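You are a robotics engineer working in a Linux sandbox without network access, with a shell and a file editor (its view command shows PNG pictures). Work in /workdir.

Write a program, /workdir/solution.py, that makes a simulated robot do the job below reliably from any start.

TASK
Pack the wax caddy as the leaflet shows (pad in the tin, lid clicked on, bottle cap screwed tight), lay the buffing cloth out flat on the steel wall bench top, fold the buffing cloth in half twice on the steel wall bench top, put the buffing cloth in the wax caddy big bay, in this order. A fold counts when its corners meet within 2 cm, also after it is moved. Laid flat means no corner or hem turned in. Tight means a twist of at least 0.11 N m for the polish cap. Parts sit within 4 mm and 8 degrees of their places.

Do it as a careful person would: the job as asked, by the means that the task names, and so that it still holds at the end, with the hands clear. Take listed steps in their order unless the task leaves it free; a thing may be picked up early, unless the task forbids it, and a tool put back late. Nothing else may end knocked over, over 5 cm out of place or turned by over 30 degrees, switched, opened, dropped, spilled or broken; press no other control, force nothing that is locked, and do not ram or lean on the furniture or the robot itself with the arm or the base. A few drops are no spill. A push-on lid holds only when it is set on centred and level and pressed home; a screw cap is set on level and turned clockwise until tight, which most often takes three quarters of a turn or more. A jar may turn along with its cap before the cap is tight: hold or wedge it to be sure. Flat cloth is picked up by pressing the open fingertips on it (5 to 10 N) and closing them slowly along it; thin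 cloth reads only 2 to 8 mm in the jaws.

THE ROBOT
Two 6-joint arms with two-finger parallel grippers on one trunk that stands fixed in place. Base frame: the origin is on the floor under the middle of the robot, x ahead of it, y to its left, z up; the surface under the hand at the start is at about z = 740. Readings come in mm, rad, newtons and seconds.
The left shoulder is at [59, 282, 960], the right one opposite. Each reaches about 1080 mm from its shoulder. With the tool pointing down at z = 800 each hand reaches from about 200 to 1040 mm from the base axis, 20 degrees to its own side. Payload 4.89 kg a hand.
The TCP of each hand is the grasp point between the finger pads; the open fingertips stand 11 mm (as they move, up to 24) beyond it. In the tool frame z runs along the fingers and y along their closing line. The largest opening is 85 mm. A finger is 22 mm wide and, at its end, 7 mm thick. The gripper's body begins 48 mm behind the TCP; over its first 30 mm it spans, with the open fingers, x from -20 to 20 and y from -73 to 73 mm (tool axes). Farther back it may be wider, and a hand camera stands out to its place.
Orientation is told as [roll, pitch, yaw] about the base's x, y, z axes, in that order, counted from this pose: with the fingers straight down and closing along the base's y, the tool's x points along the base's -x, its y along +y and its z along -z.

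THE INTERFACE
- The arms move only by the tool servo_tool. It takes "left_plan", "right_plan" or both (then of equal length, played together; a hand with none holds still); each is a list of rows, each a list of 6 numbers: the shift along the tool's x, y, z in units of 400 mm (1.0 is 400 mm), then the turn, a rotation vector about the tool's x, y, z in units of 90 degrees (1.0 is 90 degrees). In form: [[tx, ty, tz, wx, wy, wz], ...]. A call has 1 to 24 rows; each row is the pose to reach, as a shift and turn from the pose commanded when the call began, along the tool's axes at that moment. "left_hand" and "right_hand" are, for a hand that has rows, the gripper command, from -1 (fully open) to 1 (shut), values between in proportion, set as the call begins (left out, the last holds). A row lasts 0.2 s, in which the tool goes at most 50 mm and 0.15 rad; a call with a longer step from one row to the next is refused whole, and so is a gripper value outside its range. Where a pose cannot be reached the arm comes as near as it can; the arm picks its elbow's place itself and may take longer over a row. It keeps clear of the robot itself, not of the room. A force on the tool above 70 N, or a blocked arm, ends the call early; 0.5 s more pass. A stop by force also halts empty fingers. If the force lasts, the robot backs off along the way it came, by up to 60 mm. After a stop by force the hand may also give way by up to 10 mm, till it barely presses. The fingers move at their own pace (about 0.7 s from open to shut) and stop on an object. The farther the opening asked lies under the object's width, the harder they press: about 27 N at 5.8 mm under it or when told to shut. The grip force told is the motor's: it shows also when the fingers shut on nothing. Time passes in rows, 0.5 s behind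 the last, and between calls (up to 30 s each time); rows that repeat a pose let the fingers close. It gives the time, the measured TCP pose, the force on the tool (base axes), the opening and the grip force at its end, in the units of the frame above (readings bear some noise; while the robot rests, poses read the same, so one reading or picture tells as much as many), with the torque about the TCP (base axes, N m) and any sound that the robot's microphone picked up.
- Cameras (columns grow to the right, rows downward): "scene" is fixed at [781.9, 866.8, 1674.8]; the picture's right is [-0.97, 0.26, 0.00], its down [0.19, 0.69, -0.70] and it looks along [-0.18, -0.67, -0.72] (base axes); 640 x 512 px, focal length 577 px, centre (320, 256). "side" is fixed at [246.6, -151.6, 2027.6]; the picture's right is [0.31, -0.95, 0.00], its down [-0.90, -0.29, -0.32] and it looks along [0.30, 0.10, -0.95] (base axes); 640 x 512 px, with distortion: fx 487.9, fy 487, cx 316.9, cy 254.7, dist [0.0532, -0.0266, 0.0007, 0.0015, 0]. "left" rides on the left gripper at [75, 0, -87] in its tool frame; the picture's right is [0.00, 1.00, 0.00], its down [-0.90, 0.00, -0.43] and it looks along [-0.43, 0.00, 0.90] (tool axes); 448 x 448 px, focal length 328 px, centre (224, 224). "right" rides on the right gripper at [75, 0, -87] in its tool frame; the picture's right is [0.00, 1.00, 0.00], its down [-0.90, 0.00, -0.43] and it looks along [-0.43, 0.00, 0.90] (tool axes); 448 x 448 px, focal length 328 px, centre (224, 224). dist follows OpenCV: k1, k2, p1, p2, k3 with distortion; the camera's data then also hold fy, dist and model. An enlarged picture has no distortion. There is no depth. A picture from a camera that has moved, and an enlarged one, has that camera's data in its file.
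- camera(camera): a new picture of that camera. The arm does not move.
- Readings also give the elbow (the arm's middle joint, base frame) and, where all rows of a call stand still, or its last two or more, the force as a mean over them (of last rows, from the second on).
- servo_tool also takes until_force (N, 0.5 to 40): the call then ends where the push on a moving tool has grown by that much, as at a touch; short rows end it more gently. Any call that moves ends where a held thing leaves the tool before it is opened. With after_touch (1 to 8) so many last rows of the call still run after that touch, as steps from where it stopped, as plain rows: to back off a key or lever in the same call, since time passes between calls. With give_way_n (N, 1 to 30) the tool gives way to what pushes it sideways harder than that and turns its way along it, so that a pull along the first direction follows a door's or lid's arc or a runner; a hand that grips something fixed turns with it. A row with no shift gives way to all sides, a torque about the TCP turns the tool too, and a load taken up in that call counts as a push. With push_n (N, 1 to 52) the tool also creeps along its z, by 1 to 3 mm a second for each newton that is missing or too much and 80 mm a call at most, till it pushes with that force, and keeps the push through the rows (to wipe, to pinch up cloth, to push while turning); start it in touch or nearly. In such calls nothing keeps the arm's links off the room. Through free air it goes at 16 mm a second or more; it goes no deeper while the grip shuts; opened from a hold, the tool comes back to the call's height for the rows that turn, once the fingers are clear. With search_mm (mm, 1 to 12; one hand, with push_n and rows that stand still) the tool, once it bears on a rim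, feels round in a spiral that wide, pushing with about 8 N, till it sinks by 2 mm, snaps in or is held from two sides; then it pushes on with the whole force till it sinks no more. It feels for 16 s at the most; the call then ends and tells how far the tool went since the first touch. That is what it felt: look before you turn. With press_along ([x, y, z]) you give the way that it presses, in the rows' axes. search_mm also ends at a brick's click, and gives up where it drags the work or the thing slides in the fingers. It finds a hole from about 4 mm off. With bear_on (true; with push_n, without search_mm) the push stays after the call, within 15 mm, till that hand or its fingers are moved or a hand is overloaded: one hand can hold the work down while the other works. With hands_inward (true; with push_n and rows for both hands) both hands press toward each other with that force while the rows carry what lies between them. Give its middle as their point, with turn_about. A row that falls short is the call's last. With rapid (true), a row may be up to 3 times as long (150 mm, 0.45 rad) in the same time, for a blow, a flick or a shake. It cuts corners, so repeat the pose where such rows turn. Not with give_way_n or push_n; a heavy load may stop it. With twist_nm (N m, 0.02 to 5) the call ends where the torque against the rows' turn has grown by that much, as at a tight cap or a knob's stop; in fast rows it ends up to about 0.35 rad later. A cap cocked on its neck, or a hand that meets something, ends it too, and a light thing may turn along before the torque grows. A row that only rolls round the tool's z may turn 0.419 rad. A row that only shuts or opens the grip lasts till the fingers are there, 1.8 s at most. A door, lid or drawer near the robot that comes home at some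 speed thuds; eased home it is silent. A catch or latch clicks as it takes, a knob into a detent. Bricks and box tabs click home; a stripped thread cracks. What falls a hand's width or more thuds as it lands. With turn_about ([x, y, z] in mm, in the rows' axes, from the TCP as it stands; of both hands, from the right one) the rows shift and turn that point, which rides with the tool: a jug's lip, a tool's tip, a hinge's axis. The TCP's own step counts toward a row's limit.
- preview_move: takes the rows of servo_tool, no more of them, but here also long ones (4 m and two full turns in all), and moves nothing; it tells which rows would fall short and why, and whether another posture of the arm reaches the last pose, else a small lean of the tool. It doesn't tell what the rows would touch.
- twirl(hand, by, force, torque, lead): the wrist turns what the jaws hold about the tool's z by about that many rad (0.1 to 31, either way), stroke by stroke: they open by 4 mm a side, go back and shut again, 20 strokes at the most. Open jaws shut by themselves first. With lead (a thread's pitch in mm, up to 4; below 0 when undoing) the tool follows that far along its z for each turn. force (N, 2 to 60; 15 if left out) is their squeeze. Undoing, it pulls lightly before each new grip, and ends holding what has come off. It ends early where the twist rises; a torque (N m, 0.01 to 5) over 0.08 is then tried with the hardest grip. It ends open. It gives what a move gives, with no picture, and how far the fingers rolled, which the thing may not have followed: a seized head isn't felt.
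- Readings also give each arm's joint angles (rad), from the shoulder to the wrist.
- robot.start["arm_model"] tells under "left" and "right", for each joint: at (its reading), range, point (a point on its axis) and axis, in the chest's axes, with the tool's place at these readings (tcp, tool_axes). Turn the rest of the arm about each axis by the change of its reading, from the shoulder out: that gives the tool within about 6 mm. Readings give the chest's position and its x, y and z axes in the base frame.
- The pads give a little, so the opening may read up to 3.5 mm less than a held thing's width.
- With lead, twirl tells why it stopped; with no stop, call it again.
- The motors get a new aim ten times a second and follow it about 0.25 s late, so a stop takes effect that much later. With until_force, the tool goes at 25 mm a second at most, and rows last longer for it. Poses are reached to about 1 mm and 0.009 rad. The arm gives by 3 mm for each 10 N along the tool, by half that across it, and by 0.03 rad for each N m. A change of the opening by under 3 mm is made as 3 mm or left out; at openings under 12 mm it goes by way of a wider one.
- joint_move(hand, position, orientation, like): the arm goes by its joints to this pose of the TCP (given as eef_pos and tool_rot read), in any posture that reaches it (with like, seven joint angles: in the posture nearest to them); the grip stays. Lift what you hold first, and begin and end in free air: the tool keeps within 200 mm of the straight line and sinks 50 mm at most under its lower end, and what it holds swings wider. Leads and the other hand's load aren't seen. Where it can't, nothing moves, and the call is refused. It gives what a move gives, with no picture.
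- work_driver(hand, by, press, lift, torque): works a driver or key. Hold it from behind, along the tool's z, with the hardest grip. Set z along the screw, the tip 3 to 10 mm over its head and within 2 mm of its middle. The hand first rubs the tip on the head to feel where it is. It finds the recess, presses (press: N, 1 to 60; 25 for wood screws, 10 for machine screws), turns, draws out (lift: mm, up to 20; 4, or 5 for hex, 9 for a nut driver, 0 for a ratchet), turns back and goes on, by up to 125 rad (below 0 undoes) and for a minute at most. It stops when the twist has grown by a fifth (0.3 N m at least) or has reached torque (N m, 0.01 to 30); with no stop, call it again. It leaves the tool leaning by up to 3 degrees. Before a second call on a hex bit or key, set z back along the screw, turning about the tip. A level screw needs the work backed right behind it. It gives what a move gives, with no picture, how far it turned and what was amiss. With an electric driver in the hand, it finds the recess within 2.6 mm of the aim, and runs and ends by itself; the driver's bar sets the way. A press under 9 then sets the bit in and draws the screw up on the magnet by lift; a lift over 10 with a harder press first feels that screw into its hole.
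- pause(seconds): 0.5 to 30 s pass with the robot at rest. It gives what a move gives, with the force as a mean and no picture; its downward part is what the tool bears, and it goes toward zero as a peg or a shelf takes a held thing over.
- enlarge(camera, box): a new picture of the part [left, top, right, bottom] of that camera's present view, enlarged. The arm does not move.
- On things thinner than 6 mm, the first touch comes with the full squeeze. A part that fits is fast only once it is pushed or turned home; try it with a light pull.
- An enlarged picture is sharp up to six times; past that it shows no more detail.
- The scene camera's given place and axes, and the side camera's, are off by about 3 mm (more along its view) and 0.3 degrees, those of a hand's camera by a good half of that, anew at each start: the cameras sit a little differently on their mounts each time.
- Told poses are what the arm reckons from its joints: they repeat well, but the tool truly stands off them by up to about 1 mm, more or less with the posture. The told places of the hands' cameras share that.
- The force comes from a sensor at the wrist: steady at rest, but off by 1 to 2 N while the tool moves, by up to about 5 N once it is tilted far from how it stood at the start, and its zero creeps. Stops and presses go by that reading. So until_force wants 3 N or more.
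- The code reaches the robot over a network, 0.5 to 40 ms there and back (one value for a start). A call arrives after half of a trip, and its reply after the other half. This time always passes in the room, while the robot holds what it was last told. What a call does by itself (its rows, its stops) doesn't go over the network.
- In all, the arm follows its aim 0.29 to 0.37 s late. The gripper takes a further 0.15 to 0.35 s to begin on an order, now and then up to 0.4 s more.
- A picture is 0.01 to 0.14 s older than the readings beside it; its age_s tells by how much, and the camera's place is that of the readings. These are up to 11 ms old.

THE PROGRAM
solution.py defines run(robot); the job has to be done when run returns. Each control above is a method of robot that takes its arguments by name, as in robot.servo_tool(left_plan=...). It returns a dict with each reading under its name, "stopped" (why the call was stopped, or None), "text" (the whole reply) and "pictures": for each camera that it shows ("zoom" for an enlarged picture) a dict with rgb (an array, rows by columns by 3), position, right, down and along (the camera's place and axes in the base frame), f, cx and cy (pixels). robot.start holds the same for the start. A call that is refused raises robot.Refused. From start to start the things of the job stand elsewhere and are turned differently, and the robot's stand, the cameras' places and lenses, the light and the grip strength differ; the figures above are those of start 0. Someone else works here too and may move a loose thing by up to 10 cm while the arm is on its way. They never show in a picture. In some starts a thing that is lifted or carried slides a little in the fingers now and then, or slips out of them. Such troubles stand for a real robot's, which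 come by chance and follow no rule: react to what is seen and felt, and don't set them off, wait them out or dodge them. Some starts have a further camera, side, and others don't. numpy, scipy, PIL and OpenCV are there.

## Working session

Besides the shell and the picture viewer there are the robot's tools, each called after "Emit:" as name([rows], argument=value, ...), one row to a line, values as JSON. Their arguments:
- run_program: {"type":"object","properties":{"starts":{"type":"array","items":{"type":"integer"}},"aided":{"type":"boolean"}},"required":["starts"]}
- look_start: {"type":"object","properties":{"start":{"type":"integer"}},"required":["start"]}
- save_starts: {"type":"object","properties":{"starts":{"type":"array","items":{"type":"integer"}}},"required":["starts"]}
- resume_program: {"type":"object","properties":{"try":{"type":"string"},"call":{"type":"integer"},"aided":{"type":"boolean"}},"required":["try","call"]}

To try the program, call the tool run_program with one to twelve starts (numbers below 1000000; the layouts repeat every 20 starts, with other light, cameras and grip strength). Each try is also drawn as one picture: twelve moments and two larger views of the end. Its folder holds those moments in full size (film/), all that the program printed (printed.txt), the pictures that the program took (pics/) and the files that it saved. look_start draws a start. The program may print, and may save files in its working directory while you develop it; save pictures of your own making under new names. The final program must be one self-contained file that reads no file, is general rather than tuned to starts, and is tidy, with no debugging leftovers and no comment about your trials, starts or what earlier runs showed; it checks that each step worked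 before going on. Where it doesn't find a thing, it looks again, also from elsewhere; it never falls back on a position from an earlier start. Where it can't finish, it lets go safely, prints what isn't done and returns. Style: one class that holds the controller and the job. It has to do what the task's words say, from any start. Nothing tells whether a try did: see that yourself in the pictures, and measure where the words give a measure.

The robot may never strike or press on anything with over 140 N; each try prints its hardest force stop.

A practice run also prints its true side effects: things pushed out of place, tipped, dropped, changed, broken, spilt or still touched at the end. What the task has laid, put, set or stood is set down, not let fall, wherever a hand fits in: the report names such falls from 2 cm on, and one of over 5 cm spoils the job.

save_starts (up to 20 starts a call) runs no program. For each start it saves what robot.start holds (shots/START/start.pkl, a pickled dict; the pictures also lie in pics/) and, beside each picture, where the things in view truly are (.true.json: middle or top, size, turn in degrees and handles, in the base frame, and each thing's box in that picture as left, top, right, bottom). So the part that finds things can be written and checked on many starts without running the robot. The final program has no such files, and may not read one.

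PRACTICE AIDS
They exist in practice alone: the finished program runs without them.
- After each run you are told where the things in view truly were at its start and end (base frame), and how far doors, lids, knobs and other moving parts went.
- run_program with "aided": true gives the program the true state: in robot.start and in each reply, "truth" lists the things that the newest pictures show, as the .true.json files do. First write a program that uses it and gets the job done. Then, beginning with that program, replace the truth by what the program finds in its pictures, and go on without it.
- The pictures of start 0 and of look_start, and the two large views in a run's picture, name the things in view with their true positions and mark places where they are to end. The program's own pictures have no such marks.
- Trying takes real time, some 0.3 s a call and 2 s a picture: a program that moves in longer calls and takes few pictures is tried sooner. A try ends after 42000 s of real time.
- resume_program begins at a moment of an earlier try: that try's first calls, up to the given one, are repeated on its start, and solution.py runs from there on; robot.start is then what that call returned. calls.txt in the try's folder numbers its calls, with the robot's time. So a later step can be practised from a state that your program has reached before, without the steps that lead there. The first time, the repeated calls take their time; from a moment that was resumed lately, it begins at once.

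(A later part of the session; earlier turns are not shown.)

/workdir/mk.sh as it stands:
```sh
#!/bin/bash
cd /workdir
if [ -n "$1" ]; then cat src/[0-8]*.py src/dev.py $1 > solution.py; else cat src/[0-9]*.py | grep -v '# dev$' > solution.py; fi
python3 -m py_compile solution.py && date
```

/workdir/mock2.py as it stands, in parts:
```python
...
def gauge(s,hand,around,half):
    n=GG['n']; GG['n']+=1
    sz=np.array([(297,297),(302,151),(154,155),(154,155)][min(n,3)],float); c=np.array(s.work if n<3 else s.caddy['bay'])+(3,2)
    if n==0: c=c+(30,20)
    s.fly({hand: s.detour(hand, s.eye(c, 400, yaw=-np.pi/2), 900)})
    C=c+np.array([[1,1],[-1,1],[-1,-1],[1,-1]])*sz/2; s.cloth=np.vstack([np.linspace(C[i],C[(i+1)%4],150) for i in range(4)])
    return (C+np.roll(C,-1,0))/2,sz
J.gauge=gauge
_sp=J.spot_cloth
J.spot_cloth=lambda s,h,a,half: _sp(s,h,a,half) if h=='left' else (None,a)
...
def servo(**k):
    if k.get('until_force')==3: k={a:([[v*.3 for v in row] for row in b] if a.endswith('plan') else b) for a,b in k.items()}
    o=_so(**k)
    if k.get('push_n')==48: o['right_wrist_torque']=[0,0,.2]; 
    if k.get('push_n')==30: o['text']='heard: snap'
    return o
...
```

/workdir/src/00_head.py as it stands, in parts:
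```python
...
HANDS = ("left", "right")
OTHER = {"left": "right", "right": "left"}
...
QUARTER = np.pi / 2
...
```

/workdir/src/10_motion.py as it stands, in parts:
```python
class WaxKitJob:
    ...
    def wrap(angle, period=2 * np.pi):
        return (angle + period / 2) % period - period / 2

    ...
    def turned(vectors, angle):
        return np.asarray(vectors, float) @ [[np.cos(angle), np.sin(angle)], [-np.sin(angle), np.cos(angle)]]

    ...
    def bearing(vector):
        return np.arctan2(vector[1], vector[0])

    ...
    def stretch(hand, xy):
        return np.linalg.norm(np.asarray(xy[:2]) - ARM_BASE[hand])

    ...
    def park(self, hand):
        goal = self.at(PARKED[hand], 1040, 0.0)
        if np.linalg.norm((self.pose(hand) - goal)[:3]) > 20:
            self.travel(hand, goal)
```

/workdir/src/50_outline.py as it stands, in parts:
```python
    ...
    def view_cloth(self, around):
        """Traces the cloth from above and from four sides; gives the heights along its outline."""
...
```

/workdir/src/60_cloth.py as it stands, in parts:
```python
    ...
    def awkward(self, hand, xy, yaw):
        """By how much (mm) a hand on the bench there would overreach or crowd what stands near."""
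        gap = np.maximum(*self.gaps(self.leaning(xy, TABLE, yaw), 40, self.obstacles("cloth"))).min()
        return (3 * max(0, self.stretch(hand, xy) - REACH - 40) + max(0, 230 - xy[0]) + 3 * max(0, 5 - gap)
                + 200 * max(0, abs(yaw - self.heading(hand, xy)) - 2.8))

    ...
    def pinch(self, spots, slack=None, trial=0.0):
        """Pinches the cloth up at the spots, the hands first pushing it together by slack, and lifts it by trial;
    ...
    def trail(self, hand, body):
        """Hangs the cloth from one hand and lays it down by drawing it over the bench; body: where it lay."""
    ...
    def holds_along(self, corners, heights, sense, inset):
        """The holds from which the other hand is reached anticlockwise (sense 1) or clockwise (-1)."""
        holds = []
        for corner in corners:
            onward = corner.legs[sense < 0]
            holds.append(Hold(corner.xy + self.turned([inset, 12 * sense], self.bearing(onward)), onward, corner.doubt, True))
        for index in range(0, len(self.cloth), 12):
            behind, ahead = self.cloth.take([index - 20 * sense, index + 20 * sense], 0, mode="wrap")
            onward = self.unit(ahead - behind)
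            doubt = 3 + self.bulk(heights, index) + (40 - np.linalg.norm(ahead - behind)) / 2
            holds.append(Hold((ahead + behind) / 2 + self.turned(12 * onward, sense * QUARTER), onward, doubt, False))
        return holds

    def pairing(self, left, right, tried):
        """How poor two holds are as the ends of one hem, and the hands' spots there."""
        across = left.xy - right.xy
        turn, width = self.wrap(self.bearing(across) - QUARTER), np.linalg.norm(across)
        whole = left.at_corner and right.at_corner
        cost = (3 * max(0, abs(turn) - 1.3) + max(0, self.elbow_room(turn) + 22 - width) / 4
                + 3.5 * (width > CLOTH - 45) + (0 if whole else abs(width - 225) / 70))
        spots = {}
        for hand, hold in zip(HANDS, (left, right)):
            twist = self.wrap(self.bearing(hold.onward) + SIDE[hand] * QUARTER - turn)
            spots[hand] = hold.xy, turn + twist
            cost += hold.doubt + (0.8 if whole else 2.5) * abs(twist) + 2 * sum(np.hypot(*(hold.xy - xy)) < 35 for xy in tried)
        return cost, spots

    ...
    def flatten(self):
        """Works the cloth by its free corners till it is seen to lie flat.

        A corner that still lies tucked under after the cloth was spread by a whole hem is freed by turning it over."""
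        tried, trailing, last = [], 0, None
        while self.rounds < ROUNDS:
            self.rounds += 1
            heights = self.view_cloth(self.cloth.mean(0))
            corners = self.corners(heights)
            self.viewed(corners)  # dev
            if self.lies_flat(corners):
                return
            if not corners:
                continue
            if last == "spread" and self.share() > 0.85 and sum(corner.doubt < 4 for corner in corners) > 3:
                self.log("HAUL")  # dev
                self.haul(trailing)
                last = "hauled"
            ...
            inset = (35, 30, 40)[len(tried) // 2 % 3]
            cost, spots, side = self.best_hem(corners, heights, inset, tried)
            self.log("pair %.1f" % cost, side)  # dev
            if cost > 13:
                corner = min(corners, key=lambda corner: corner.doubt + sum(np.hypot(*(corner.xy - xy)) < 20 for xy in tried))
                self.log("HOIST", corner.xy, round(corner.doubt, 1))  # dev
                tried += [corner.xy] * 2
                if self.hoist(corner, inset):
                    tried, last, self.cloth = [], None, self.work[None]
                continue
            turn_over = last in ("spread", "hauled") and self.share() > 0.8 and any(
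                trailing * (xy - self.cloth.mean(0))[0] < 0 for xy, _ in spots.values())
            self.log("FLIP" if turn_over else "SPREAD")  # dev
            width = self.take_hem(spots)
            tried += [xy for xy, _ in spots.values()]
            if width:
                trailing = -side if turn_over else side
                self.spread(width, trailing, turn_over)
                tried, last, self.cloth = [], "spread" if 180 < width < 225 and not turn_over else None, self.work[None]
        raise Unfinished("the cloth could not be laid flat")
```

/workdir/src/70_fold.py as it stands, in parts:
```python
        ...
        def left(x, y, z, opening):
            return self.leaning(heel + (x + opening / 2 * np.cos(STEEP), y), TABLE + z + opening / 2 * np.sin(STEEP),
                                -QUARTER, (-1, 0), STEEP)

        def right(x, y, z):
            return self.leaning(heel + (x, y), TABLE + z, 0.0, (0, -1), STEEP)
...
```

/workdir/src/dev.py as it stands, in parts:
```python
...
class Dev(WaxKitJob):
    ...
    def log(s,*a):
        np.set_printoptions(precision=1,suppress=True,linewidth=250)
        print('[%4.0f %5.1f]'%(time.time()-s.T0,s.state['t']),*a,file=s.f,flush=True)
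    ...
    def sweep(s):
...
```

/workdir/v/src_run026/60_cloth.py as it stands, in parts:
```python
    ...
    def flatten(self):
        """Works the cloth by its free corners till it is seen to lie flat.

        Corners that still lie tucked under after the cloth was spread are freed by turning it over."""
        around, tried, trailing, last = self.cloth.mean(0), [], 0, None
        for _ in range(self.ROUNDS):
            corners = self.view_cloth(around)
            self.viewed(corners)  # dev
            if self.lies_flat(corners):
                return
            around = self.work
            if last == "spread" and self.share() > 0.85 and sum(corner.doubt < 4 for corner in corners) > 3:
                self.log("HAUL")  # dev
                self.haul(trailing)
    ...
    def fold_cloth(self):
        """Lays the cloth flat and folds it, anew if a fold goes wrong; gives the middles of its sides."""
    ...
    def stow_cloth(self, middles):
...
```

View /workdir/m1.png

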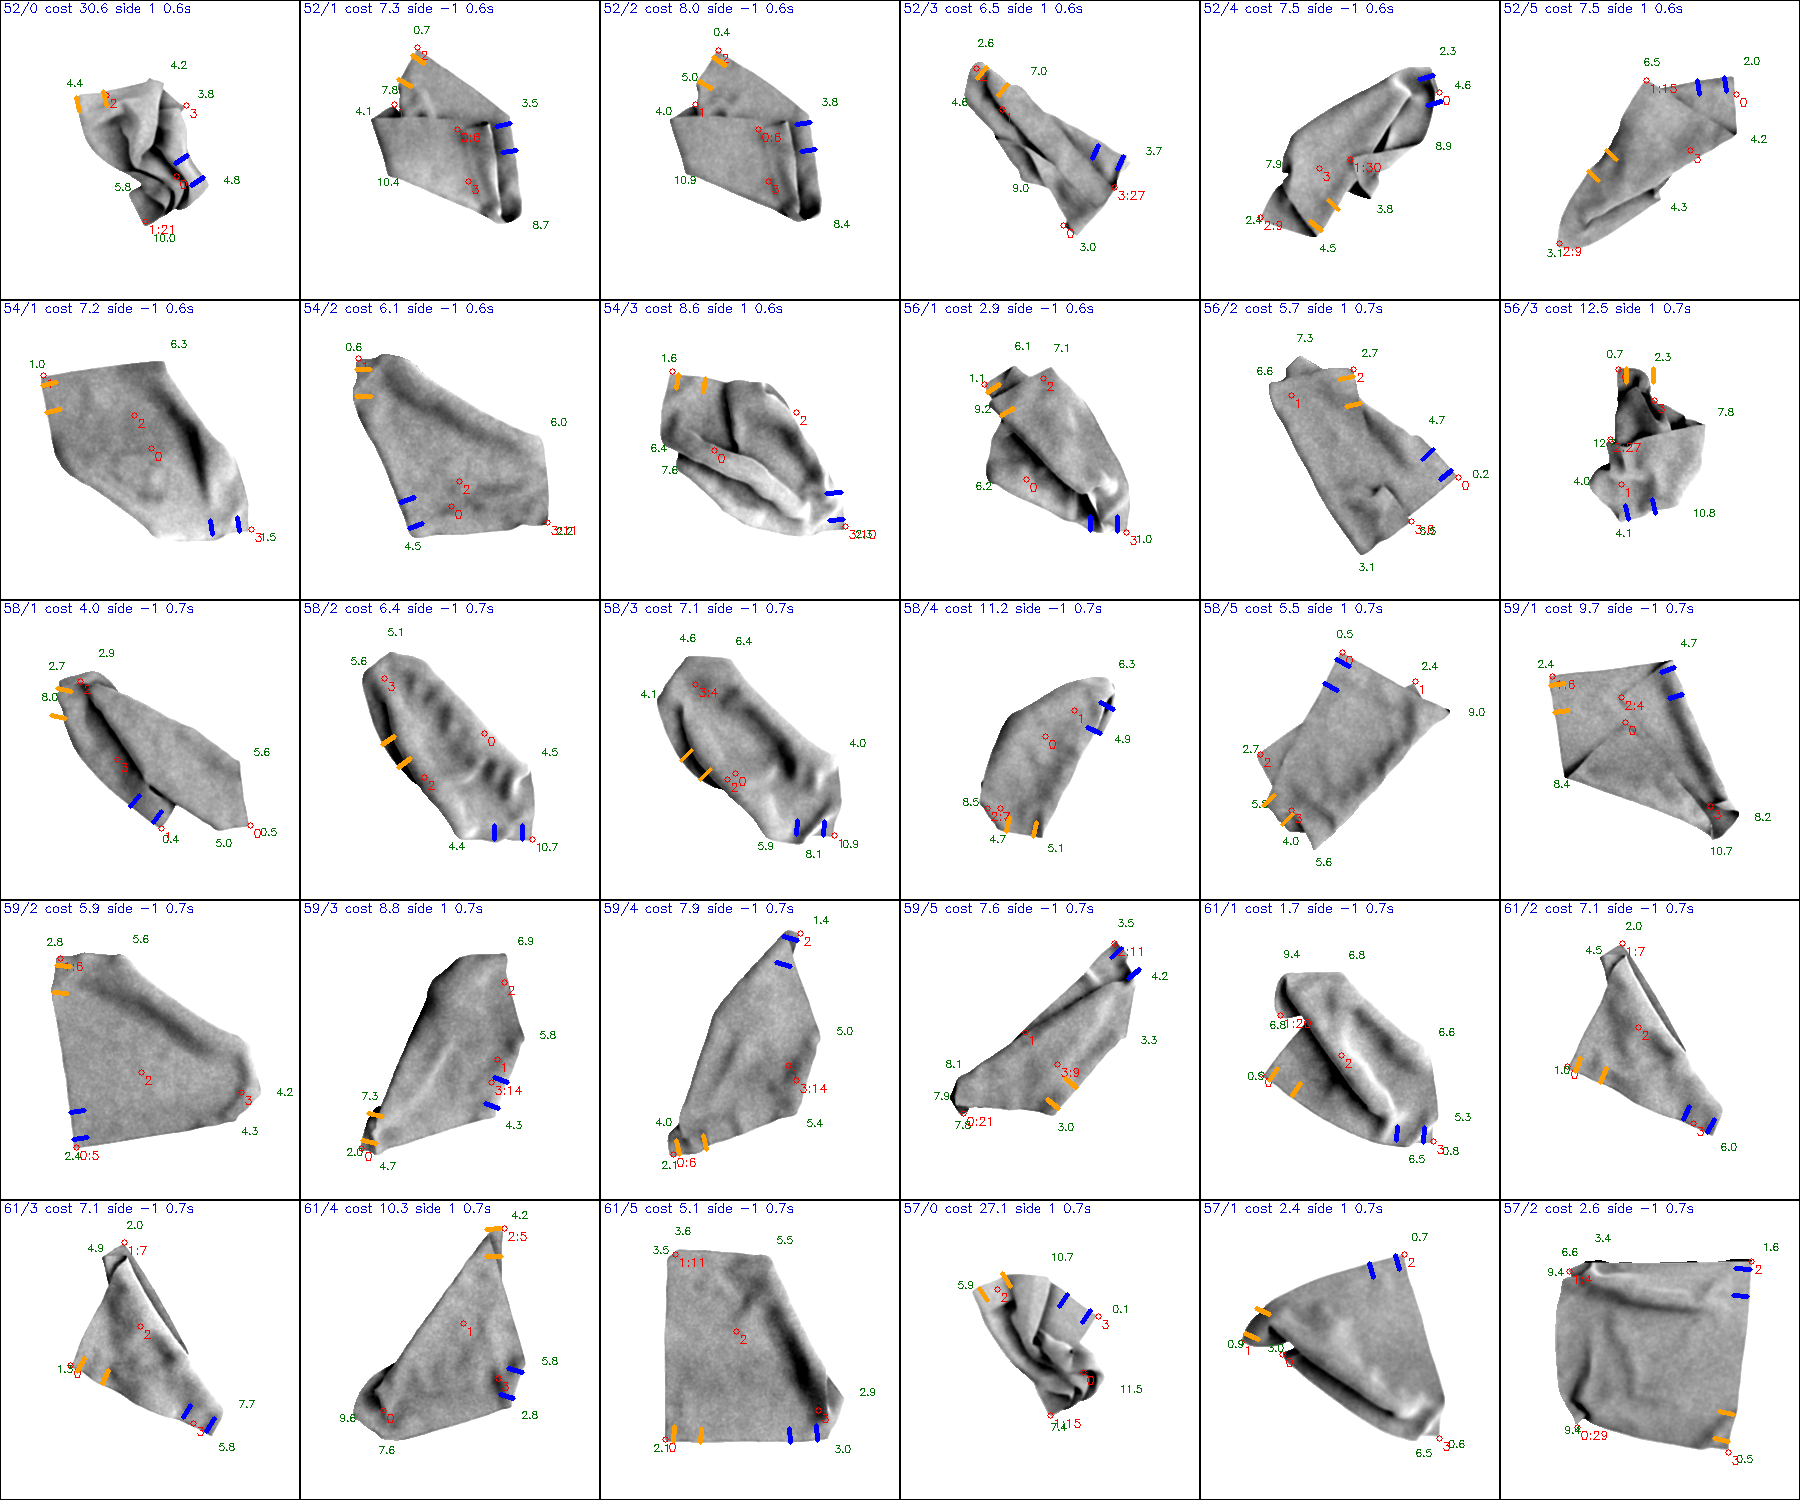

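```bash
cd /workdir; python3 - <<'E'
p='src/60_cloth.py'; t=open(p).read()
t=t.replace('''        return holds

    def pairing''','''        border = self.cloth.astype(np.float32)
        return [hold._replace(doubt=hold.doubt + sum(
            max(0, 4 - cv2.pointPolygonTest(border, tuple(hold.xy + finger * hold.onward), True)) / 3 for finger in (-21, 21)))
            for hold in holds]

    def pairing''')
t=t.replace('''        whole = left.at_corner and right.at_corner
''','''        whole = left.at_corner and right.at_corner
        sure = max(left.doubt, right.doubt) < 2.5
''').replace('(0.8 if whole else 2.5)','(0.8 if sure else 2.2)')
t=t.replace('''        tried, trailing, last = [], 0, None
''','''        around, tried, trailing, last = self.cloth.mean(0), [], 0, None
''').replace('''            heights = self.view_cloth(self.cloth.mean(0))
            corners = self.corners(heights)
''','''            heights = self.view_cloth(around)
            corners, around = self.corners(heights), self.cloth.mean(0)
''').replace("tried, last, self.cloth = [], None, self.work[None]","around, tried, last = self.work, [], None").replace('''tried, last, self.cloth = [], "spread" if 180 < width < 225 and not turn_over else None, self.work[None]''','''around, tried, last = self.work, [], "spread" if 180 < width < 225 and not turn_over else None''')
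open(p,'w').write(t)
E
cat > exps/cloth.py <<'E'
ROUNDS=11
class DevQ(Dev):
    def hoist(self, corner, inset):
        opts=[]
        for sense in (1,-1):
            on=corner.legs[sense<0]; xy=corner.xy+self.turned([inset,12*sense],self.bearing(on))
            for hand in HANDS:
                for sg in (1,-1):
                    yaw=self.wrap(self.bearing(on)+sg*QUARTER); opts.append((self.stretch(hand,xy)+10*self.awkward(hand,xy,yaw)+abs(yaw),hand,xy,yaw))
        _,hand,xy,yaw=min(opts,key=lambda o:o[0]); self.park(OTHER[hand])
        if not self.pinch({hand:(xy,yaw)},trial=60): return False
        self.trail(hand,corner.inward); return True
def run(robot):
    import traceback,os,re
    k=int((re.findall(r'start(\d+)',os.getcwd()) or [0])[-1]); s=(DevQ if k%2 else Dev)(robot); s.log('VAR',type(s).__name__)
    try:
        s.sweep(); s.stow_cloth(s.fold_cloth()); s.log('DONE')
    except Exception as e: s.log('FAILED',repr(e),traceback.format_exc()[-600:])
    for h in HANDS: s.park(h)
E
./mk.sh exps/cloth.py; cat mock.py
```

```text
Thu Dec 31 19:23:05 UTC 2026
"""crude offline smoke test: rows are checked and followed, pictures are the start's"""
import pickle,json,sys,runpy,os,numpy as np,copy
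from scipy.spatial.transform import Rotation as R
D=np.diag([-1.,1,-1])
class Robot:
    class Refused(Exception): pass
    def __init__(s,k):
        s.start=pickle.load(open(f'/workdir/shots/{k}/start.pkl','rb')); T={}
        for c in s.start['pictures']:
            for t in json.load(open(f'/workdir/shots/{k}/pics/000_{c}.true.json'))['things']: T[t['name']]=t
        s.start['truth']=list(T.values()); s.st={k:copy.deepcopy(v) for k,v in s.start.items() if k!='pictures'}; s.n=0; s.held={}
    def out(s,**k):
        for t in s.st['truth']:
            if 'lies_open' in t and s.n>90: t['lies_open']=1
        s.n+=1; return {**copy.deepcopy(s.st),'pictures':{},**k}
    def camera(s,camera): return s.out(pictures={camera:s.start['pictures'][camera]})
    def enlarge(s,camera,box): return s.out(pictures={'zoom':s.start['pictures'][camera]})
    def width(s,h):
        for t in s.st['truth']:
            if 'tilt' in t and np.linalg.norm(np.array(t['centre'][:2])-s.st[h+'_eef_pos'][:2])<8 and s.st[h+'_eef_pos'][2]<830: s.held[h]=t; return t['size'][0]
        return 2.
    def pause(s,seconds): s.st['t']+=seconds; return s.out()
    def servo_tool(s,**k):
        n=0
        for h in('left','right'):
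            rows=k.get(h+'_plan')
            if h+'_hand' in k: assert rows and -1<=k[h+'_hand']<=1; s.st[h+'_opening']=max(s.width(h),(1-k[h+'_hand'])*42.5)
            if not rows: continue
            n=len(rows); assert 1<=n<=24
            p0=np.array(s.st[h+'_eef_pos']); R0=R.from_euler('xyz',s.st[h+'_tool_rot']).as_matrix()@D; prev=np.zeros(6); m=3 if k.get('rapid') else 1
            for r in np.array(rows):
                a=(R.from_rotvec(prev[3:]*np.pi/2).inv()*R.from_rotvec(r[3:]*np.pi/2)).magnitude()
                assert np.linalg.norm(r[:3]-prev[:3])*400<=50*m,('step',r,prev)
                assert a<=.15*m or (a<=.419 and not np.any(r[:5])),('turn',a); prev=r
            s.st[h+'_eef_pos']=[round(float(v),1) for v in p0+R0@r[:3]*400]
            if h in s.held and s.st[h+'_opening']>s.held[h]['size'][0]+1: del s.held[h]
            if h in s.held: s.held[h]['centre'][:2]=s.st[h+'_eef_pos'][:2]
            s.st[h+'_tool_rot']=R.from_matrix(R0@R.from_rotvec(r[3:]*np.pi/2).as_matrix()@D).as_euler('xyz').tolist()
            ray=np.array(s.st[h+'_eef_pos'][:2])-[60,420 if h=='left' else -420]; sd=1 if h=='left' else -1
            s.st[h+'_joint angles'][0]=-sd*(np.arctan2(ray[1],ray[0])+sd*np.arcsin(min(1,134/np.linalg.norm(ray))))
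        s.st['t']+=n*.2+.5; return s.out()
os.makedirs('/tmp/mock',exist_ok=True); os.chdir('/tmp/mock'); os.system('rm -f log.txt')
r=Robot(int(sys.argv[1]) if len(sys.argv)>1 else 0); runpy.run_path('/workdir/solution.py')['run'](r); print('mock ok',r.n,'calls',round(r.st['t']),'s')
```

```bash
cd /workdir; python3 - <<'E'
t=open('mock.py').read()
t=t.replace("        s.st['t']+=n*.2+.5","""            e=s.st[h+'_joint angles']; w=lambda a:(a+np.pi)%(2*np.pi)-np.pi; e[-1]=e[-1]+w(sd*s.st[h+'_tool_rot'][2]+e[0]-e[-1])
            if abs(e[-1])>2.96: print('joint7',h,round(e[-1],2),s.st[h+'_eef_pos'])
        s.st['t']+=n*.2+.5""")
open('mock.py','w').write(t)
t=open('mock2.py').read()
t=t.replace("[(297,297),(302,151),(154,155),(154,155)][min(n,3)],float); c=np.array(s.work if n<3","[(297,297),(152,152),(152,152)][min(n,2)],float); c=np.array(s.work if n<2")
t=t.replace("J.gauge=gauge","J.gauge=gauge\nJ.outermost=lambda s,p,a,w:np.array(a,float)")
t=t.replace("[v*.3 for","[v*.1 for")
open('mock2.py','w').write(t)
E
python3 mock2.py 2>&1 | tail; cut -c1-170 /tmp/mock/log.txt | tail -50
```

```text
joint7 right 3.19 [648.9, -64.3, 771.0]
joint7 right 3.19 [648.9, -64.3, 771.0]
joint7 right 3.16 [648.9, -88.3, 857.0]
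mock ok 169 calls 291 s
[   2  76.9] spots {'left': (array([598.,  13.]), -70), 'right': (array([417., -94.]), -42)}
[   2  82.8] shut | l [586.7, 6.3, 767.0] F[0.0, 0.0, 0.0] o2.0 g0.0 | r [428.1, -87.1, 767.0] F[0.0, 0.0, 0.0] o2.0 g0.0  
[   2  84.5] trial | l [586.7, 6.3, 837.0] F[0.0, 0.0, 0.0] o2.0 g0.0 | r [428.1, -87.1, 837.0] F[0.0, 0.0, 0.0] o2.0 g0.0  
[   2  88.0] lifted | l [565.0, 102.0, 1090.0] F[0.0, 0.0, 0.0] o2.0 g0.0 | r [565.0, -82.0, 1090.0] F[0.0, 0.0, 0.0] o2.0 g0.0  
[   2  92.5] taut 204 | l [565.0, 111.8, 1090.0] F[0.0, 0.0, 0.0] o2.0 g0.0 | r [565.0, -91.8, 1090.0] F[0.0, 0.0, 0.0] o2.0 g0.0  
[   2 108.4] VIEW p11 0.789 0.3 804.0 0.8 1.1 2.4 5.8 6.6 [[843, 354, 741], [905, 299, 758], [734, 218, 742], [780, 389, 741]]
[   3 108.4] pair 2.1 1
[   3 108.4] SPREAD
[   3 108.4] spots {'left': (array([662., 140.]), -84), 'right': (array([441.,  94.]), -80)}
[   3 114.7] shut | l [649.4, 137.1, 767.0] F[0.0, 0.0, 0.0] o2.0 g0.0 | r [454.3, 96.6, 767.0] F[0.0, 0.0, 0.0] o2.0 g0.0  
[   3 116.4] trial | l [649.4, 137.1, 837.0] F[0.0, 0.0, 0.0] o2.0 g0.0 | r [454.3, 96.6, 837.0] F[0.0, 0.0, 0.0] o2.0 g0.0  
[   3 120.5] lifted | l [565.0, 109.6, 1090.0] F[0.0, 0.0, 0.0] o2.0 g0.0 | r [565.0, -89.6, 1090.0] F[0.0, 0.0, 0.0] o2.0 g0.0  
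[   3 124.8] taut 217 | l [565.0, 118.6, 1090.0] F[0.0, 0.0, 0.0] o2.0 g0.0 | r [565.0, -98.6, 1090.0] F[0.0, 0.0, 0.0] o2.0 g0.0  
[   3 140.7] VIEW p16 0.837 0.3 804.0 0.4 0.7 1.3 5.0 7.0 [[843, 354, 741], [905, 299, 758], [734, 218, 742], [780, 389, 741]]
[   4 140.7] pair 1.4 1
[   4 140.7] FLIP
[   4 140.7] spots {'left': (array([556., 142.]), -81), 'right': (array([334.,  97.]), -80)}
[   4 147.0] shut | l [542.9, 139.2, 767.0] F[0.0, 0.0, 0.0] o2.0 g0.0 | r [347.5, 100.0, 767.0] F[0.0, 0.0, 0.0] o2.0 g0.0  
[   4 148.7] trial | l [542.9, 139.2, 837.0] F[0.0, 0.0, 0.0] o2.0 g0.0 | r [347.5, 100.0, 837.0] F[0.0, 0.0, 0.0] o2.0 g0.0  
[   4 152.8] lifted | l [565.0, 109.6, 1090.0] F[0.0, 0.0, 0.0] o2.0 g0.0 | r [565.0, -89.6, 1090.0] F[0.0, 0.0, 0.0] o2.0 g0.0  
[   4 157.1] taut 217 | l [565.0, 118.6, 1090.0] F[0.0, 0.0, 0.0] o2.0 g0.0 | r [565.0, -98.6, 1090.0] F[0.0, 0.0, 0.0] o2.0 g0.0  
[   4 171.5] VIEW p21 0.568 1 804.0 1.1 1.4 7.2 7.9 [[843, 354, 741], [905, 299, 758], [734, 218, 742], [780, 389, 741]]
[   4 171.5] pair 5.2 1
[   4 171.5] SPREAD
[   4 171.5] spots {'left': (array([333.,  86.]), 17), 'right': (array([581.,  60.]), 170)}
[   4 178.4] shut | l [350.8, 84.1, 767.0] F[0.0, 0.0, 0.0] o2.0 g0.0 | r [563.3, 62.2, 767.0] F[0.0, 0.0, 0.0] o2.0 g0.0  
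[   4 180.1] trial | l [350.8, 84.1, 837.0] F[0.0, 0.0, 0.0] o2.0 g0.0 | r [563.3, 62.2, 837.0] F[0.0, 0.0, 0.0] o2.0 g0.0  
[   4 186.7] lifted | l [565.0, 111.5, 1090.0] F[0.0, 0.0, 0.0] o2.0 g0.0 | r [565.0, -91.5, 1090.0] F[0.0, 0.0, 0.0] o2.0 g0.0  
[   4 190.8] taut 221 | l [565.0, 120.3, 1090.0] F[0.0, 0.0, 0.0] o2.0 g0.0 | r [565.0, -100.3, 1090.0] F[0.0, 0.0, 0.0] o2.0 g0.0  
[   5 206.5] VIEW p26 0.924 1 804.0 0.8 1.3 1.4 2.0 [[843, 354, 741], [905, 299, 758], [734, 218, 742], [780, 389, 741]]
[   5 206.5] HAUL
[   5 221.5] VIEW p31 0.984 1 804.0 0.8 1.4 1.8 2.1 [[843, 354, 741], [905, 299, 758], [734, 218, 742], [780, 389, 741]]
[   5 221.5] flat? 2.0 [295.9 291.  290.2 292.6]
[   5 223.2] spots {'left': (array([734.,  32.]), 0), 'right': (array([462.,  32.]), 0)}
[   5 228.2] shut | l [734.5, 32.0, 767.0] F[0.0, 0.0, 0.0] o2.0 g0.0 | r [461.5, 32.0, 767.0] F[0.0, 0.0, 0.0] o2.0 g0.0  
[   5 229.3] trial | l [734.5, 32.0, 787.0] F[0.0, 0.0, 0.0] o2.0 g0.0 | r [461.5, 32.0, 787.0] F[0.0, 0.0, 0.0] o2.0 g0.0  
[   5 236.5] fold1 laid | l [693.5, -64.3, 769.5] F[0.0, 0.0, 0.0] o2.0 g0.0 | r [419.5, -64.3, 769.5] F[0.0, 0.0, 0.0] o2.0 g0.0  
[   5 241.7] STRIP heel [407.5 -64. ] near [407.5  84.5] far [704.5  84.5] hinge [704.5 -64. ]
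[   5 241.7]    true [[843.0, 354.0, 741.0], [905.0, 299.0, 758.0], [734.0, 218.0, 742.0], [780.0, 389.0, 741.0]] 804.0
[   5 252.7] caught | l [414.0, 63.5, 767.5] F[0.0, 0.0, 0.0] o2.0 g0.0 | r [422.5, -63.3, 777.5] F[0.0, 0.0, 0.0] o2.0 g0.0  
[   5 252.7]    true [[843.0, 354.0, 741.0], [905.0, 299.0, 758.0], [734.0, 218.0, 742.0], [780.0, 389.0, 741.0]] 804.0
[   5 260.2] FAR expected [664.5  84.5] seen [664.5  84.5]
[   5 260.2]    true [[843.0, 354.0, 741.0], [905.0, 299.0, 758.0], [734.0, 218.0, 742.0], [780.0, 389.0, 741.0]] 804.0
[   5 262.5] laid | l [657.0, 62.5, 772.8] F[0.0, 0.0, 0.0] o2.0 g0.0 | r [648.9, -64.3, 771.0] F[0.0, 0.0, 0.0] o2.0 g0.0  
[   5 262.5]    true [[843.0, 354.0, 741.0], [905.0, 299.0, 758.0], [734.0, 218.0, 742.0], [780.0, 389.0, 741.0]] 804.0
[   5 267.6] spots {'right': (array([516., -40.]), 45)}
[   5 273.0] shut | r [516.0, -40.0, 767.0] F[0.0, 0.0, 0.0] o2.0 g0.0  
[   5 274.1] trial | r [516.0, -40.0, 782.0] F[0.0, 0.0, 0.0] o2.0 g0.0  
[   5 280.9] in bay | r [736.3, -425.3, 774.0] F[0.0, 0.0, 0.0] o2.0 g0.0  
[   5 286.7] DONE
```

Emit:
run_program(starts=[64,65,66,67,68,69,70,71,72,73,74,75], aided=true)

```text
start 64: the program ran to its end; ended at 455 s after 283 calls; force stops 0; side effects: none; picture: runs/044_start64/film.png
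truly, at the start (base frame, mm): paste wax tin middle [478.0, 35.0, 759.0], turned 59.0 degrees; polish bottle middle [514.0, 334.0, 784.0], turned -104.0 degrees; detail brush middle [409.0, 270.0, 778.0], turned 115.0 degrees; applicator pad middle [410.0, 118.0, 748.0], turned 113.0 degrees; wax tin lid middle [658.0, 84.0, 752.0], turned -117.0 degrees; polish cap middle [560.0, 126.0, 748.0], turned -124.0 degrees; buffing cloth middle [687.0, 382.0, 754.0], its own corners [[722.0, 429.0, 741.0], [790.0, 377.0, 753.0], [604.0, 307.0, 741.0], [634.0, 451.0, 741.0]], 33% lying open; steel wall bench top top [580.0, 5.0, 740.0], turned -90.0 degrees; wax caddy big bay top [591.0, -330.0, 744.0], turned -90.0 degrees; wax caddy middle [630.0, -330.0, 755.0], turned -90.0 degrees; leaflet middle [857.0, 51.0, 873.0], turned -92.0 degrees
truly, at the end (base frame, mm): paste wax tin middle [479.0, 26.0, 759.0], turned 53.0 degrees; polish bottle middle [417.0, 724.0, 784.0], turned -101.0 degrees; detail brush middle [459.0, 765.0, 754.0], turned 170.0 degrees; applicator pad middle [578.0, 682.0, 748.0], turned 137.0 degrees; wax tin lid middle [523.0, 720.0, 752.0], turned -122.0 degrees; polish cap middle [356.0, 976.0, 753.0], turned 142.0 degrees; buffing cloth middle [582.0, 94.0, 752.0], its own corners [[465.0, 116.0, 744.0], [486.0, -30.0, 766.0], [534.0, 43.0, 741.0], [661.0, 209.0, 741.0]], 51% lying open; steel wall bench top top [580.0, 5.0, 740.0], turned -90.0 degrees; wax caddy big bay top [591.0, -330.0, 744.0], turned -90.0 degrees; wax caddy middle [630.0, -330.0, 755.0], turned -90.0 degrees; wing nut middle [510.0, 820.0, 750.0], turned -90.0 degrees

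start 65: the program ran to its end; ended at 467 s after 283 calls; force stops 0; side effects: wx pad on the floor; wx lid on the floor; picture: runs/044_start65/film.png
truly, at the start (base frame, mm): paste wax tin middle [663.0, 386.0, 759.0], turned -168.0 degrees; polish bottle middle [537.0, 373.0, 784.0], turned -19.0 degrees; detail brush middle [593.0, 313.0, 778.0], turned -116.0 degrees; applicator pad middle [796.0, -22.0, 748.0], turned -65.0 degrees; wax tin lid middle [595.0, 28.0, 752.0], turned -163.0 degrees; polish cap middle [459.0, 127.0, 748.0], turned 60.0 degrees; buffing cloth middle [824.0, 311.0, 757.0], its own corners [[868.0, 378.0, 741.0], [912.0, 295.0, 753.0], [723.0, 238.0, 742.0], [807.0, 396.0, 741.0]], 31% lying open; steel wall bench top top [680.0, -45.0, 740.0], turned -90.0 degrees; wax caddy big bay top [691.0, -380.0, 744.0], turned -90.0 degrees; wax caddy middle [730.0, -380.0, 755.0], turned -90.0 degrees
truly, at the end (base frame, mm):

start 66: the program ran to its end; ended at 416 s after 270 calls; force stops 0; side effects: wx tin on the floor; picture: runs/044_start66/film.png
truly, at the start (base frame, mm): paste wax tin middle [650.0, -6.0, 759.0], turned -145.0 degrees; polish bottle middle [304.0, 206.0, 784.0], turned -78.0 degrees; detail brush middle [589.0, 395.0, 778.0], turned 1.0 degrees; applicator pad middle [488.0, 105.0, 748.0], turned -40.0 degrees; wax tin lid middle [442.0, 279.0, 752.0], turned -15.0 degrees; polish cap middle [374.0, 361.0, 748.0], turned -137.0 degrees; buffing cloth middle [724.0, 301.0, 754.0], its own corners [[763.0, 344.0, 741.0], [825.0, 285.0, 763.0], [630.0, 220.0, 742.0], [684.0, 373.0, 741.0]], 31% lying open; steel wall bench top top [580.0, -45.0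, 740.0], turned -90.0 degrees; wax caddy big bay top [591.0, -380.0, 744.0], turned -90.0 degrees; leaflet middle [871.0, -34.0, 873.0], turned -91.0 degrees; wax caddy middle [630.0, -380.0, 755.0], turned -90.0 degrees
truly, at the end (base frame, mm): paste wax tin middle [327.0, -731.0, 19.0], turned -162.0 degrees; polish bottle middle [422.0, 655.0, 784.0], turned -79.0 degrees; detail brush middle [553.0, 637.0, 754.0], turned 91.0 degrees; applicator pad middle [542.0, 594.0, 748.0], turned 37.0 degrees; wax tin lid middle [460.0, 656.0, 769.0], turned -87.0 degrees; polish cap middle [610.0, 755.0, 748.0], turned -88.0 degrees; buffing cloth middle [405.0, 4.0, 743.0], its own corners [[487.0, -150.0, 741.0], [318.0, -102.0, 768.0], [354.0, 137.0, 750.0], [510.0, 121.0, 741.0]], 77% lying open; steel wall bench top top [580.0, -45.0, 740.0], turned -90.0 degrees; wax caddy big bay top [591.0, -380.0, 744.0], turned -90.0 degrees; wing nut middle [510.0, 770.0, 750.0], turned -90.0 degrees; wax caddy middle [630.0, -380.0, 755.0], turned -90.0 degrees; tall head nut middle [510.0, 830.0, 754.0], turned -90.0 degrees; air cleaner lid middle [590.0, 800.0, 746.0], turned -90.0 degrees

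start 67: the program ran to its end; ended at 451 s after 281 calls; force stops 0; side effects: wx tin on the floor; wx pad on the floor; picture: runs/044_start67/film.png
truly, at the start (base frame, mm): paste wax tin middle [640.0, -124.0, 759.0], turned -176.0 degrees; polish bottle middle [434.0, 161.0, 784.0], turned 38.0 degrees; detail brush middle [603.0, 236.0, 778.0], turned -127.0 degrees; applicator pad middle [781.0, 43.0, 748.0], turned -166.0 degrees; wax tin lid middle [576.0, 116.0, 752.0], turned 156.0 degrees; polish cap middle [687.0, 273.0, 748.0], turned 59.0 degrees; buffing cloth middle [803.0, 330.0, 756.0], its own corners [[896.0, 383.0, 741.0], [886.0, 275.0, 755.0], [696.0, 309.0, 742.0], [802.0, 412.0, 741.0]], 31% lying open; steel wall bench top top [730.0, -95.0, 740.0], turned -90.0 degrees; wax caddy big bay top [741.0, -430.0, 744.0], turned -90.0 degrees; wax caddy middle [780.0, -430.0, 755.0], turned -90.0 degrees
truly, at the end (base frame, mm): paste wax tin middle [330.0, -770.0, 19.0], turned -163.0 degrees; polish bottle middle [434.0, 161.0, 784.0], turned 34.0 degrees; detail brush middle [414.0, 657.0, 754.0], turned -145.0 degrees; applicator pad middle [310.0, -871.0, 8.0], turned -158.0 degrees; wax tin lid middle [511.0, 609.0, 752.0], turned 154.0 degrees; polish cap middle [553.0, -31.0, 752.0], turned -100.0 degrees; buffing cloth middle [470.0, 17.0, 748.0], its own corners [[451.0, 118.0, 741.0], [411.0, -96.0, 741.0], [595.0, -96.0, 745.0], [568.0, 105.0, 748.0]], 52% lying open; steel wall bench top top [730.0, -95.0, 740.0], turned -90.0 degrees; wax caddy big bay top [741.0, -430.0, 744.0], turned -90.0 degrees

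start 68: the program ran to its end; ended at 455 s after 299 calls; force stops 0; side effects: none; picture: runs/044_start68/film.png
truly, at the start (base frame, mm): paste wax tin middle [434.0, 392.0, 759.0], turned -81.0 degrees; polish bottle middle [491.0, 96.0, 784.0], turned 167.0 degrees; detail brush middle [313.0, 238.0, 778.0], turned 140.0 degrees; applicator pad middle [411.0, 183.0, 748.0], turned 99.0 degrees; wax tin lid middle [619.0, 190.0, 752.0], turned -25.0 degrees; polish cap middle [449.0, 531.0, 748.0], turned 170.0 degrees; buffing cloth middle [703.0, 472.0, 756.0], its own corners [[739.0, 510.0, 741.0], [790.0, 442.0, 757.0], [601.0, 416.0, 741.0], [704.0, 565.0, 741.0]], 31% lying open; steel wall bench top top [580.0, 55.0, 740.0], turned -90.0 degrees; wax caddy big bay top [591.0, -280.0, 744.0], turned -90.0 degrees; wax caddy middle [630.0, -280.0, 755.0], turned -90.0 degrees; leaflet middle [828.0, 82.0, 873.0], turned -85.0 degrees
truly, at the end (base frame, mm): paste wax tin middle [512.0, 808.0, 759.0], turned -77.0 degrees; polish bottle middle [419.0, 685.0, 759.0], turned -178.0 degrees; detail brush middle [987.0, 548.0, 752.0], turned 0.0 degrees; applicator pad middle [518.0, 755.0, 748.0], turned 101.0 degrees; wax tin lid middle [402.0, 137.0, 752.0], turned 47.0 degrees; polish cap middle [710.0, 812.0, 753.0], turned 146.0 degrees; buffing cloth middle [375.0, 68.0, 747.0], its own corners [[298.0, 202.0, 743.0], [274.0, -83.0, 761.0], [513.0, -16.0, 741.0], [483.0, 187.0, 741.0]], 65% lying open; steel wall bench top top [580.0, 55.0, 740.0], turned -90.0 degrees; wax caddy big bay top [591.0, -280.0, 744.0], turned -90.0 degrees; wax caddy middle [630.0, -280.0, 755.0], turned -90.0 degrees

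start 69: the program ran to its end; ended at 444 s after 277 calls; force stops 0; side effects: wx tin on the floor; wx pad on the floor; picture: runs/044_start69/film.png
truly, at the start (base frame, mm): paste wax tin middle [349.0, 10.0, 759.0], turned -133.0 degrees; polish bottle middle [599.0, 415.0, 784.0], turned -73.0 degrees; detail brush middle [533.0, 104.0, 778.0], turned 96.0 degrees; applicator pad middle [615.0, 2.0, 748.0], turned 41.0 degrees; wax tin lid middle [465.0, -92.0, 752.0], turned 160.0 degrees; polish cap middle [410.0, 306.0, 748.0], turned 168.0 degrees; buffing cloth middle [750.0, 256.0, 756.0], its own corners [[792.0, 295.0, 741.0], [835.0, 230.0, 764.0], [659.0, 217.0, 742.0], [714.0, 345.0, 741.0]], 30% lying open; steel wall bench top top [630.0, -95.0, 740.0], turned -90.0 degrees; wax caddy big bay top [641.0, -430.0, 744.0], turned -90.0 degrees; wax caddy middle [680.0, -430.0, 755.0], turned -90.0 degrees; leaflet middle [883.0, -51.0, 873.0], turned -100.0 degrees
truly, at the end (base frame, mm): paste wax tin middle [327.0, -774.0, 19.0], turned -119.0 degrees; polish bottle middle [420.0, 602.0, 784.0], turned -78.0 degrees; detail brush middle [451.0, 654.0, 754.0], turned -138.0 degrees; applicator pad middle [305.0, -706.0, 8.0], turned 99.0 degrees; wax tin lid middle [327.0, -774.0, 44.0], turned 152.0 degrees; polish cap middle [567.0, 660.0, 749.0], turned -168.0 degrees; buffing cloth middle [578.0, 7.0, 742.0], its own corners [[442.0, 152.0, 741.0], [481.0, -114.0, 741.0], [722.0, -136.0, 742.0], [717.0, 148.0, 741.0]], 95% lying open; steel wall bench top top [630.0, -95.0, 740.0], turned -90.0 degrees; wax caddy big bay top [641.0, -430.0, 744.0], turned -90.0 degrees; wax caddy middle [680.0, -430.0,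 755.0], turned -90.0 degrees

start 70: the program ran to its end; ended at 403 s after 266 calls; force stops 0; side effects: wx tin on the floor; wx lid on the floor; picture: runs/044_start70/film.png
truly, at the start (base frame, mm): paste wax tin middle [609.0, -40.0, 759.0], turned -131.0 degrees; polish bottle middle [535.0, 363.0, 784.0], turned 156.0 degrees; detail brush middle [593.0, 415.0, 778.0], turned -92.0 degrees; applicator pad middle [482.0, 114.0, 748.0], turned 45.0 degrees; wax tin lid middle [302.0, 46.0, 752.0], turned 41.0 degrees; polish cap middle [406.0, 316.0, 748.0], turned -37.0 degrees; buffing cloth middle [716.0, 343.0, 755.0], its own corners [[739.0, 416.0, 741.0], [818.0, 358.0, 762.0], [643.0, 236.0, 741.0], [666.0, 417.0, 741.0]], 31% lying open; steel wall bench top top [580.0, -45.0, 740.0], turned -90.0 degrees; wax caddy big bay top [591.0, -380.0, 744.0], turned -90.0 degrees; wax caddy middle [630.0, -380.0, 755.0], turned -90.0 degrees; leaflet middle [863.0, 0.0, 873.0], turned -84.0 degrees
truly, at the end (base frame, mm):

start 71: the program ran to its end; ended at 444 s after 283 calls; force stops 0; side effects: wx tin on the floor; wx lid on the floor; picture: runs/044_start71/film.png
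truly, at the start (base frame, mm): paste wax tin middle [334.0, -31.0, 759.0], turned 72.0 degrees; polish bottle middle [607.0, 299.0, 784.0], turned 144.0 degrees; detail brush middle [581.0, 75.0, 778.0], turned -4.0 degrees; applicator pad middle [545.0, 183.0, 748.0], turned -79.0 degrees; wax tin lid middle [553.0, -80.0, 752.0], turned -115.0 degrees; polish cap middle [669.0, -173.0, 748.0], turned 77.0 degrees; buffing cloth middle [779.0, 193.0, 754.0], its own corners [[812.0, 232.0, 741.0], [882.0, 193.0, 748.0], [680.0, 126.0, 741.0], [755.0, 280.0, 741.0]], 30% lying open; steel wall bench top top [630.0, -145.0, 740.0], turned -90.0 degrees; wax caddy big bay top [641.0, -480.0, 744.0], turned -90.0 degrees; wax caddy middle [680.0, -480.0, 755.0], turned -90.0 degrees; leaflet middle [897.0, -100.0, 873.0], turned -98.0 degrees
truly, at the end (base frame, mm):

start 72: the program ran to its end; ended at 440 s after 279 calls; force stops 0; side effects: wx pad on the floor; wx lid on the floor; wx cap on the floor; picture: runs/044_start72/film.png
truly, at the start (base frame, mm): paste wax tin middle [504.0, 243.0, 759.0], turned -33.0 degrees; polish bottle middle [634.0, 72.0, 784.0], turned -168.0 degrees; detail brush middle [578.0, 231.0, 778.0], turned 54.0 degrees; applicator pad middle [687.0, -42.0, 748.0], turned 147.0 degrees; wax tin lid middle [533.0, -160.0, 752.0], turned 23.0 degrees; polish cap middle [523.0, 24.0, 748.0], turned -83.0 degrees; buffing cloth middle [779.0, 271.0, 755.0], its own corners [[820.0, 312.0, 741.0], [888.0, 264.0, 761.0], [696.0, 204.0, 742.0], [711.0, 327.0, 741.0]], 30% lying open; steel wall bench top top [680.0, -95.0, 740.0], turned -90.0 degrees; wax caddy big bay top [691.0, -430.0, 744.0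], turned -90.0 degrees; wax caddy middle [730.0, -430.0, 755.0], turned -90.0 degrees; leaflet middle [909.0, -89.0, 873.0], turned -89.0 degrees
truly, at the end (base frame, mm): paste wax tin middle [501.0, 524.0, 759.0], turned -37.0 degrees; polish bottle middle [573.0, 142.0, 759.0], turned -41.0 degrees; detail brush middle [290.0, 1389.0, 753.0], turned -74.0 degrees; applicator pad middle [333.0, -866.0, 8.0], turned 146.0 degrees; wax tin lid middle [-54.0, -619.0, 12.0], turned 43.0 degrees; polish cap middle [900.0, -8.0, 13.0], turned 59.0 degrees; buffing cloth middle [540.0, 2.0, 745.0], its own corners [[405.0, 145.0, 741.0], [394.0, -144.0, 741.0], [688.0, -133.0, 741.0], [672.0, 155.0, 742.0]], 94% lying open; steel wall bench top top [680.0, -95.0, 740.0], turned -90.0 degrees; wax caddy big bay top [691.0, -430.0, 744.0], turned -90.0 degrees; wing nut middle [610.0, 720.0, 750.0], turned -90.0 degrees

start 73: the program ran to its end; ended at 469 s after 284 calls; force stops 0; side effects: wx tin on the floor; picture: runs/044_start73/film.png
truly, at the start (base frame, mm): paste wax tin middle [456.0, -11.0, 759.0], turned -91.0 degrees; polish bottle middle [615.0, 4.0, 784.0], turned -109.0 degrees; detail brush middle [616.0, 484.0, 778.0], turned 80.0 degrees; applicator pad middle [602.0, 265.0, 748.0], turned -20.0 degrees; wax tin lid middle [512.0, 79.0, 752.0], turned 156.0 degrees; polish cap middle [733.0, 83.0, 748.0], turned 71.0 degrees; buffing cloth middle [810.0, 313.0, 755.0], its own corners [[852.0, 398.0, 741.0], [908.0, 325.0, 759.0], [739.0, 238.0, 741.0], [780.0, 383.0, 742.0]], 30% lying open; steel wall bench top top [680.0, -45.0, 740.0], turned -90.0 degrees; wax caddy big bay top [691.0, -380.0, 744.0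], turned -90.0 degrees; wax caddy middle [730.0, -380.0, 755.0], turned -90.0 degrees; leaflet middle [934.0, -34.0, 873.0], turned -92.0 degrees
truly, at the end (base frame, mm): paste wax tin middle [351.0, -281.0, 19.0], turned -79.0 degrees; polish bottle middle [594.0, 33.0, 759.0], turned -47.0 degrees; detail brush middle [450.0, 652.0, 778.0], turned 73.0 degrees; applicator pad middle [613.0, 663.0, 748.0], turned -130.0 degrees; wax tin lid middle [513.0, 653.0, 752.0], turned 155.0 degrees; polish cap middle [562.0, 533.0, 749.0], turned -74.0 degrees; buffing cloth middle [439.0, -17.0, 751.0], its own corners [[348.0, 141.0, 743.0], [610.0, 42.0, 780.0], [397.0, -120.0, 741.0], [425.0, -88.0, 749.0]], 53% lying open; steel wall bench top top [680.0, -45.0, 740.0], turned -90.0 degrees; wax caddy big bay top [691.0, -380.0, 744.0], turned -90.0 degrees; wing nut middle [610.0, 770.0, 750.0], turned -90.0 degrees

start 74: the program ran to its end; ended at 444 s after 282 calls; force stops 0; side effects: wx lid on the floor; picture: runs/044_start74/film.png
truly, at the start (base frame, mm): paste wax tin middle [572.0, 426.0, 759.0], turned -66.0 degrees; polish bottle middle [370.0, 212.0, 784.0], turned 7.0 degrees; detail brush middle [482.0, 69.0, 778.0], turned 33.0 degrees; applicator pad middle [529.0, 209.0, 748.0], turned -164.0 degrees; wax tin lid middle [528.0, -43.0, 752.0], turned 34.0 degrees; polish cap middle [417.0, 120.0, 748.0], turned -172.0 degrees; buffing cloth middle [697.0, 314.0, 754.0], its own corners [[730.0, 356.0, 741.0], [790.0, 302.0, 760.0], [607.0, 227.0, 741.0], [675.0, 401.0, 741.0]], 32% lying open; steel wall bench top top [580.0, -45.0, 740.0], turned -90.0 degrees; wax caddy big bay top [591.0, -380.0,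 744.0], turned -90.0 degrees; leaflet middle [782.0, -27.0, 873.0], turned -90.0 degrees; wax caddy middle [630.0, -380.0, 755.0], turned -90.0 degrees
truly, at the end (base frame, mm):

start 75: the program ran to its end; ended at 440 s after 276 calls; force stops 0; side effects: wx pad on the floor; picture: runs/044_start75/film.png
truly, at the start (base frame, mm): paste wax tin middle [357.0, 237.0, 759.0], turned 71.0 degrees; polish bottle middle [529.0, -103.0, 784.0], turned 155.0 degrees; detail brush middle [600.0, 249.0, 778.0], turned -139.0 degrees; applicator pad middle [598.0, -201.0, 748.0], turned -73.0 degrees; wax tin lid middle [634.0, 73.0, 752.0], turned -75.0 degrees; polish cap middle [471.0, 186.0, 748.0], turned 110.0 degrees; buffing cloth middle [832.0, 261.0, 754.0], its own corners [[864.0, 307.0, 741.0], [932.0, 271.0, 755.0], [759.0, 172.0, 742.0], [762.0, 339.0, 741.0]], 34% lying open; steel wall bench top top [680.0, -95.0, 740.0], turned -90.0 degrees; wax caddy big bay top [691.0, -430.0, 744.0], turned -90.0 degrees; wax caddy middle [730.0, -430.0, 755.0], turned -90.0 degrees; leaflet middle [948.0, -60.0, 873.0], turned -96.0 degrees
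truly, at the end (base frame, mm): paste wax tin middle [481.0, 604.0, 759.0], turned 76.0 degrees; polish bottle middle [454.0, -357.0, 784.0], turned 146.0 degrees; detail brush middle [409.0, 558.0, 754.0], turned -9.0 degrees; applicator pad middle [377.0, -657.0, 8.0], turned 46.0 degrees; wax tin lid middle [697.0, 573.0, 752.0], turned -115.0 degrees; polish cap middle [568.0, 599.0, 748.0], turned 106.0 degrees; buffing cloth middle [606.0, 23.0, 742.0], its own corners [[752.0, 174.0, 743.0], [462.0, 155.0, 755.0], [459.0, -127.0, 743.0], [752.0, -120.0, 744.0]], 98% lying open; steel wall bench top top [680.0, -95.0, 740.0], turned -90.0 degrees; wax caddy big bay top [691.0, -430.0, 744.0], turned -90.0 degrees
```

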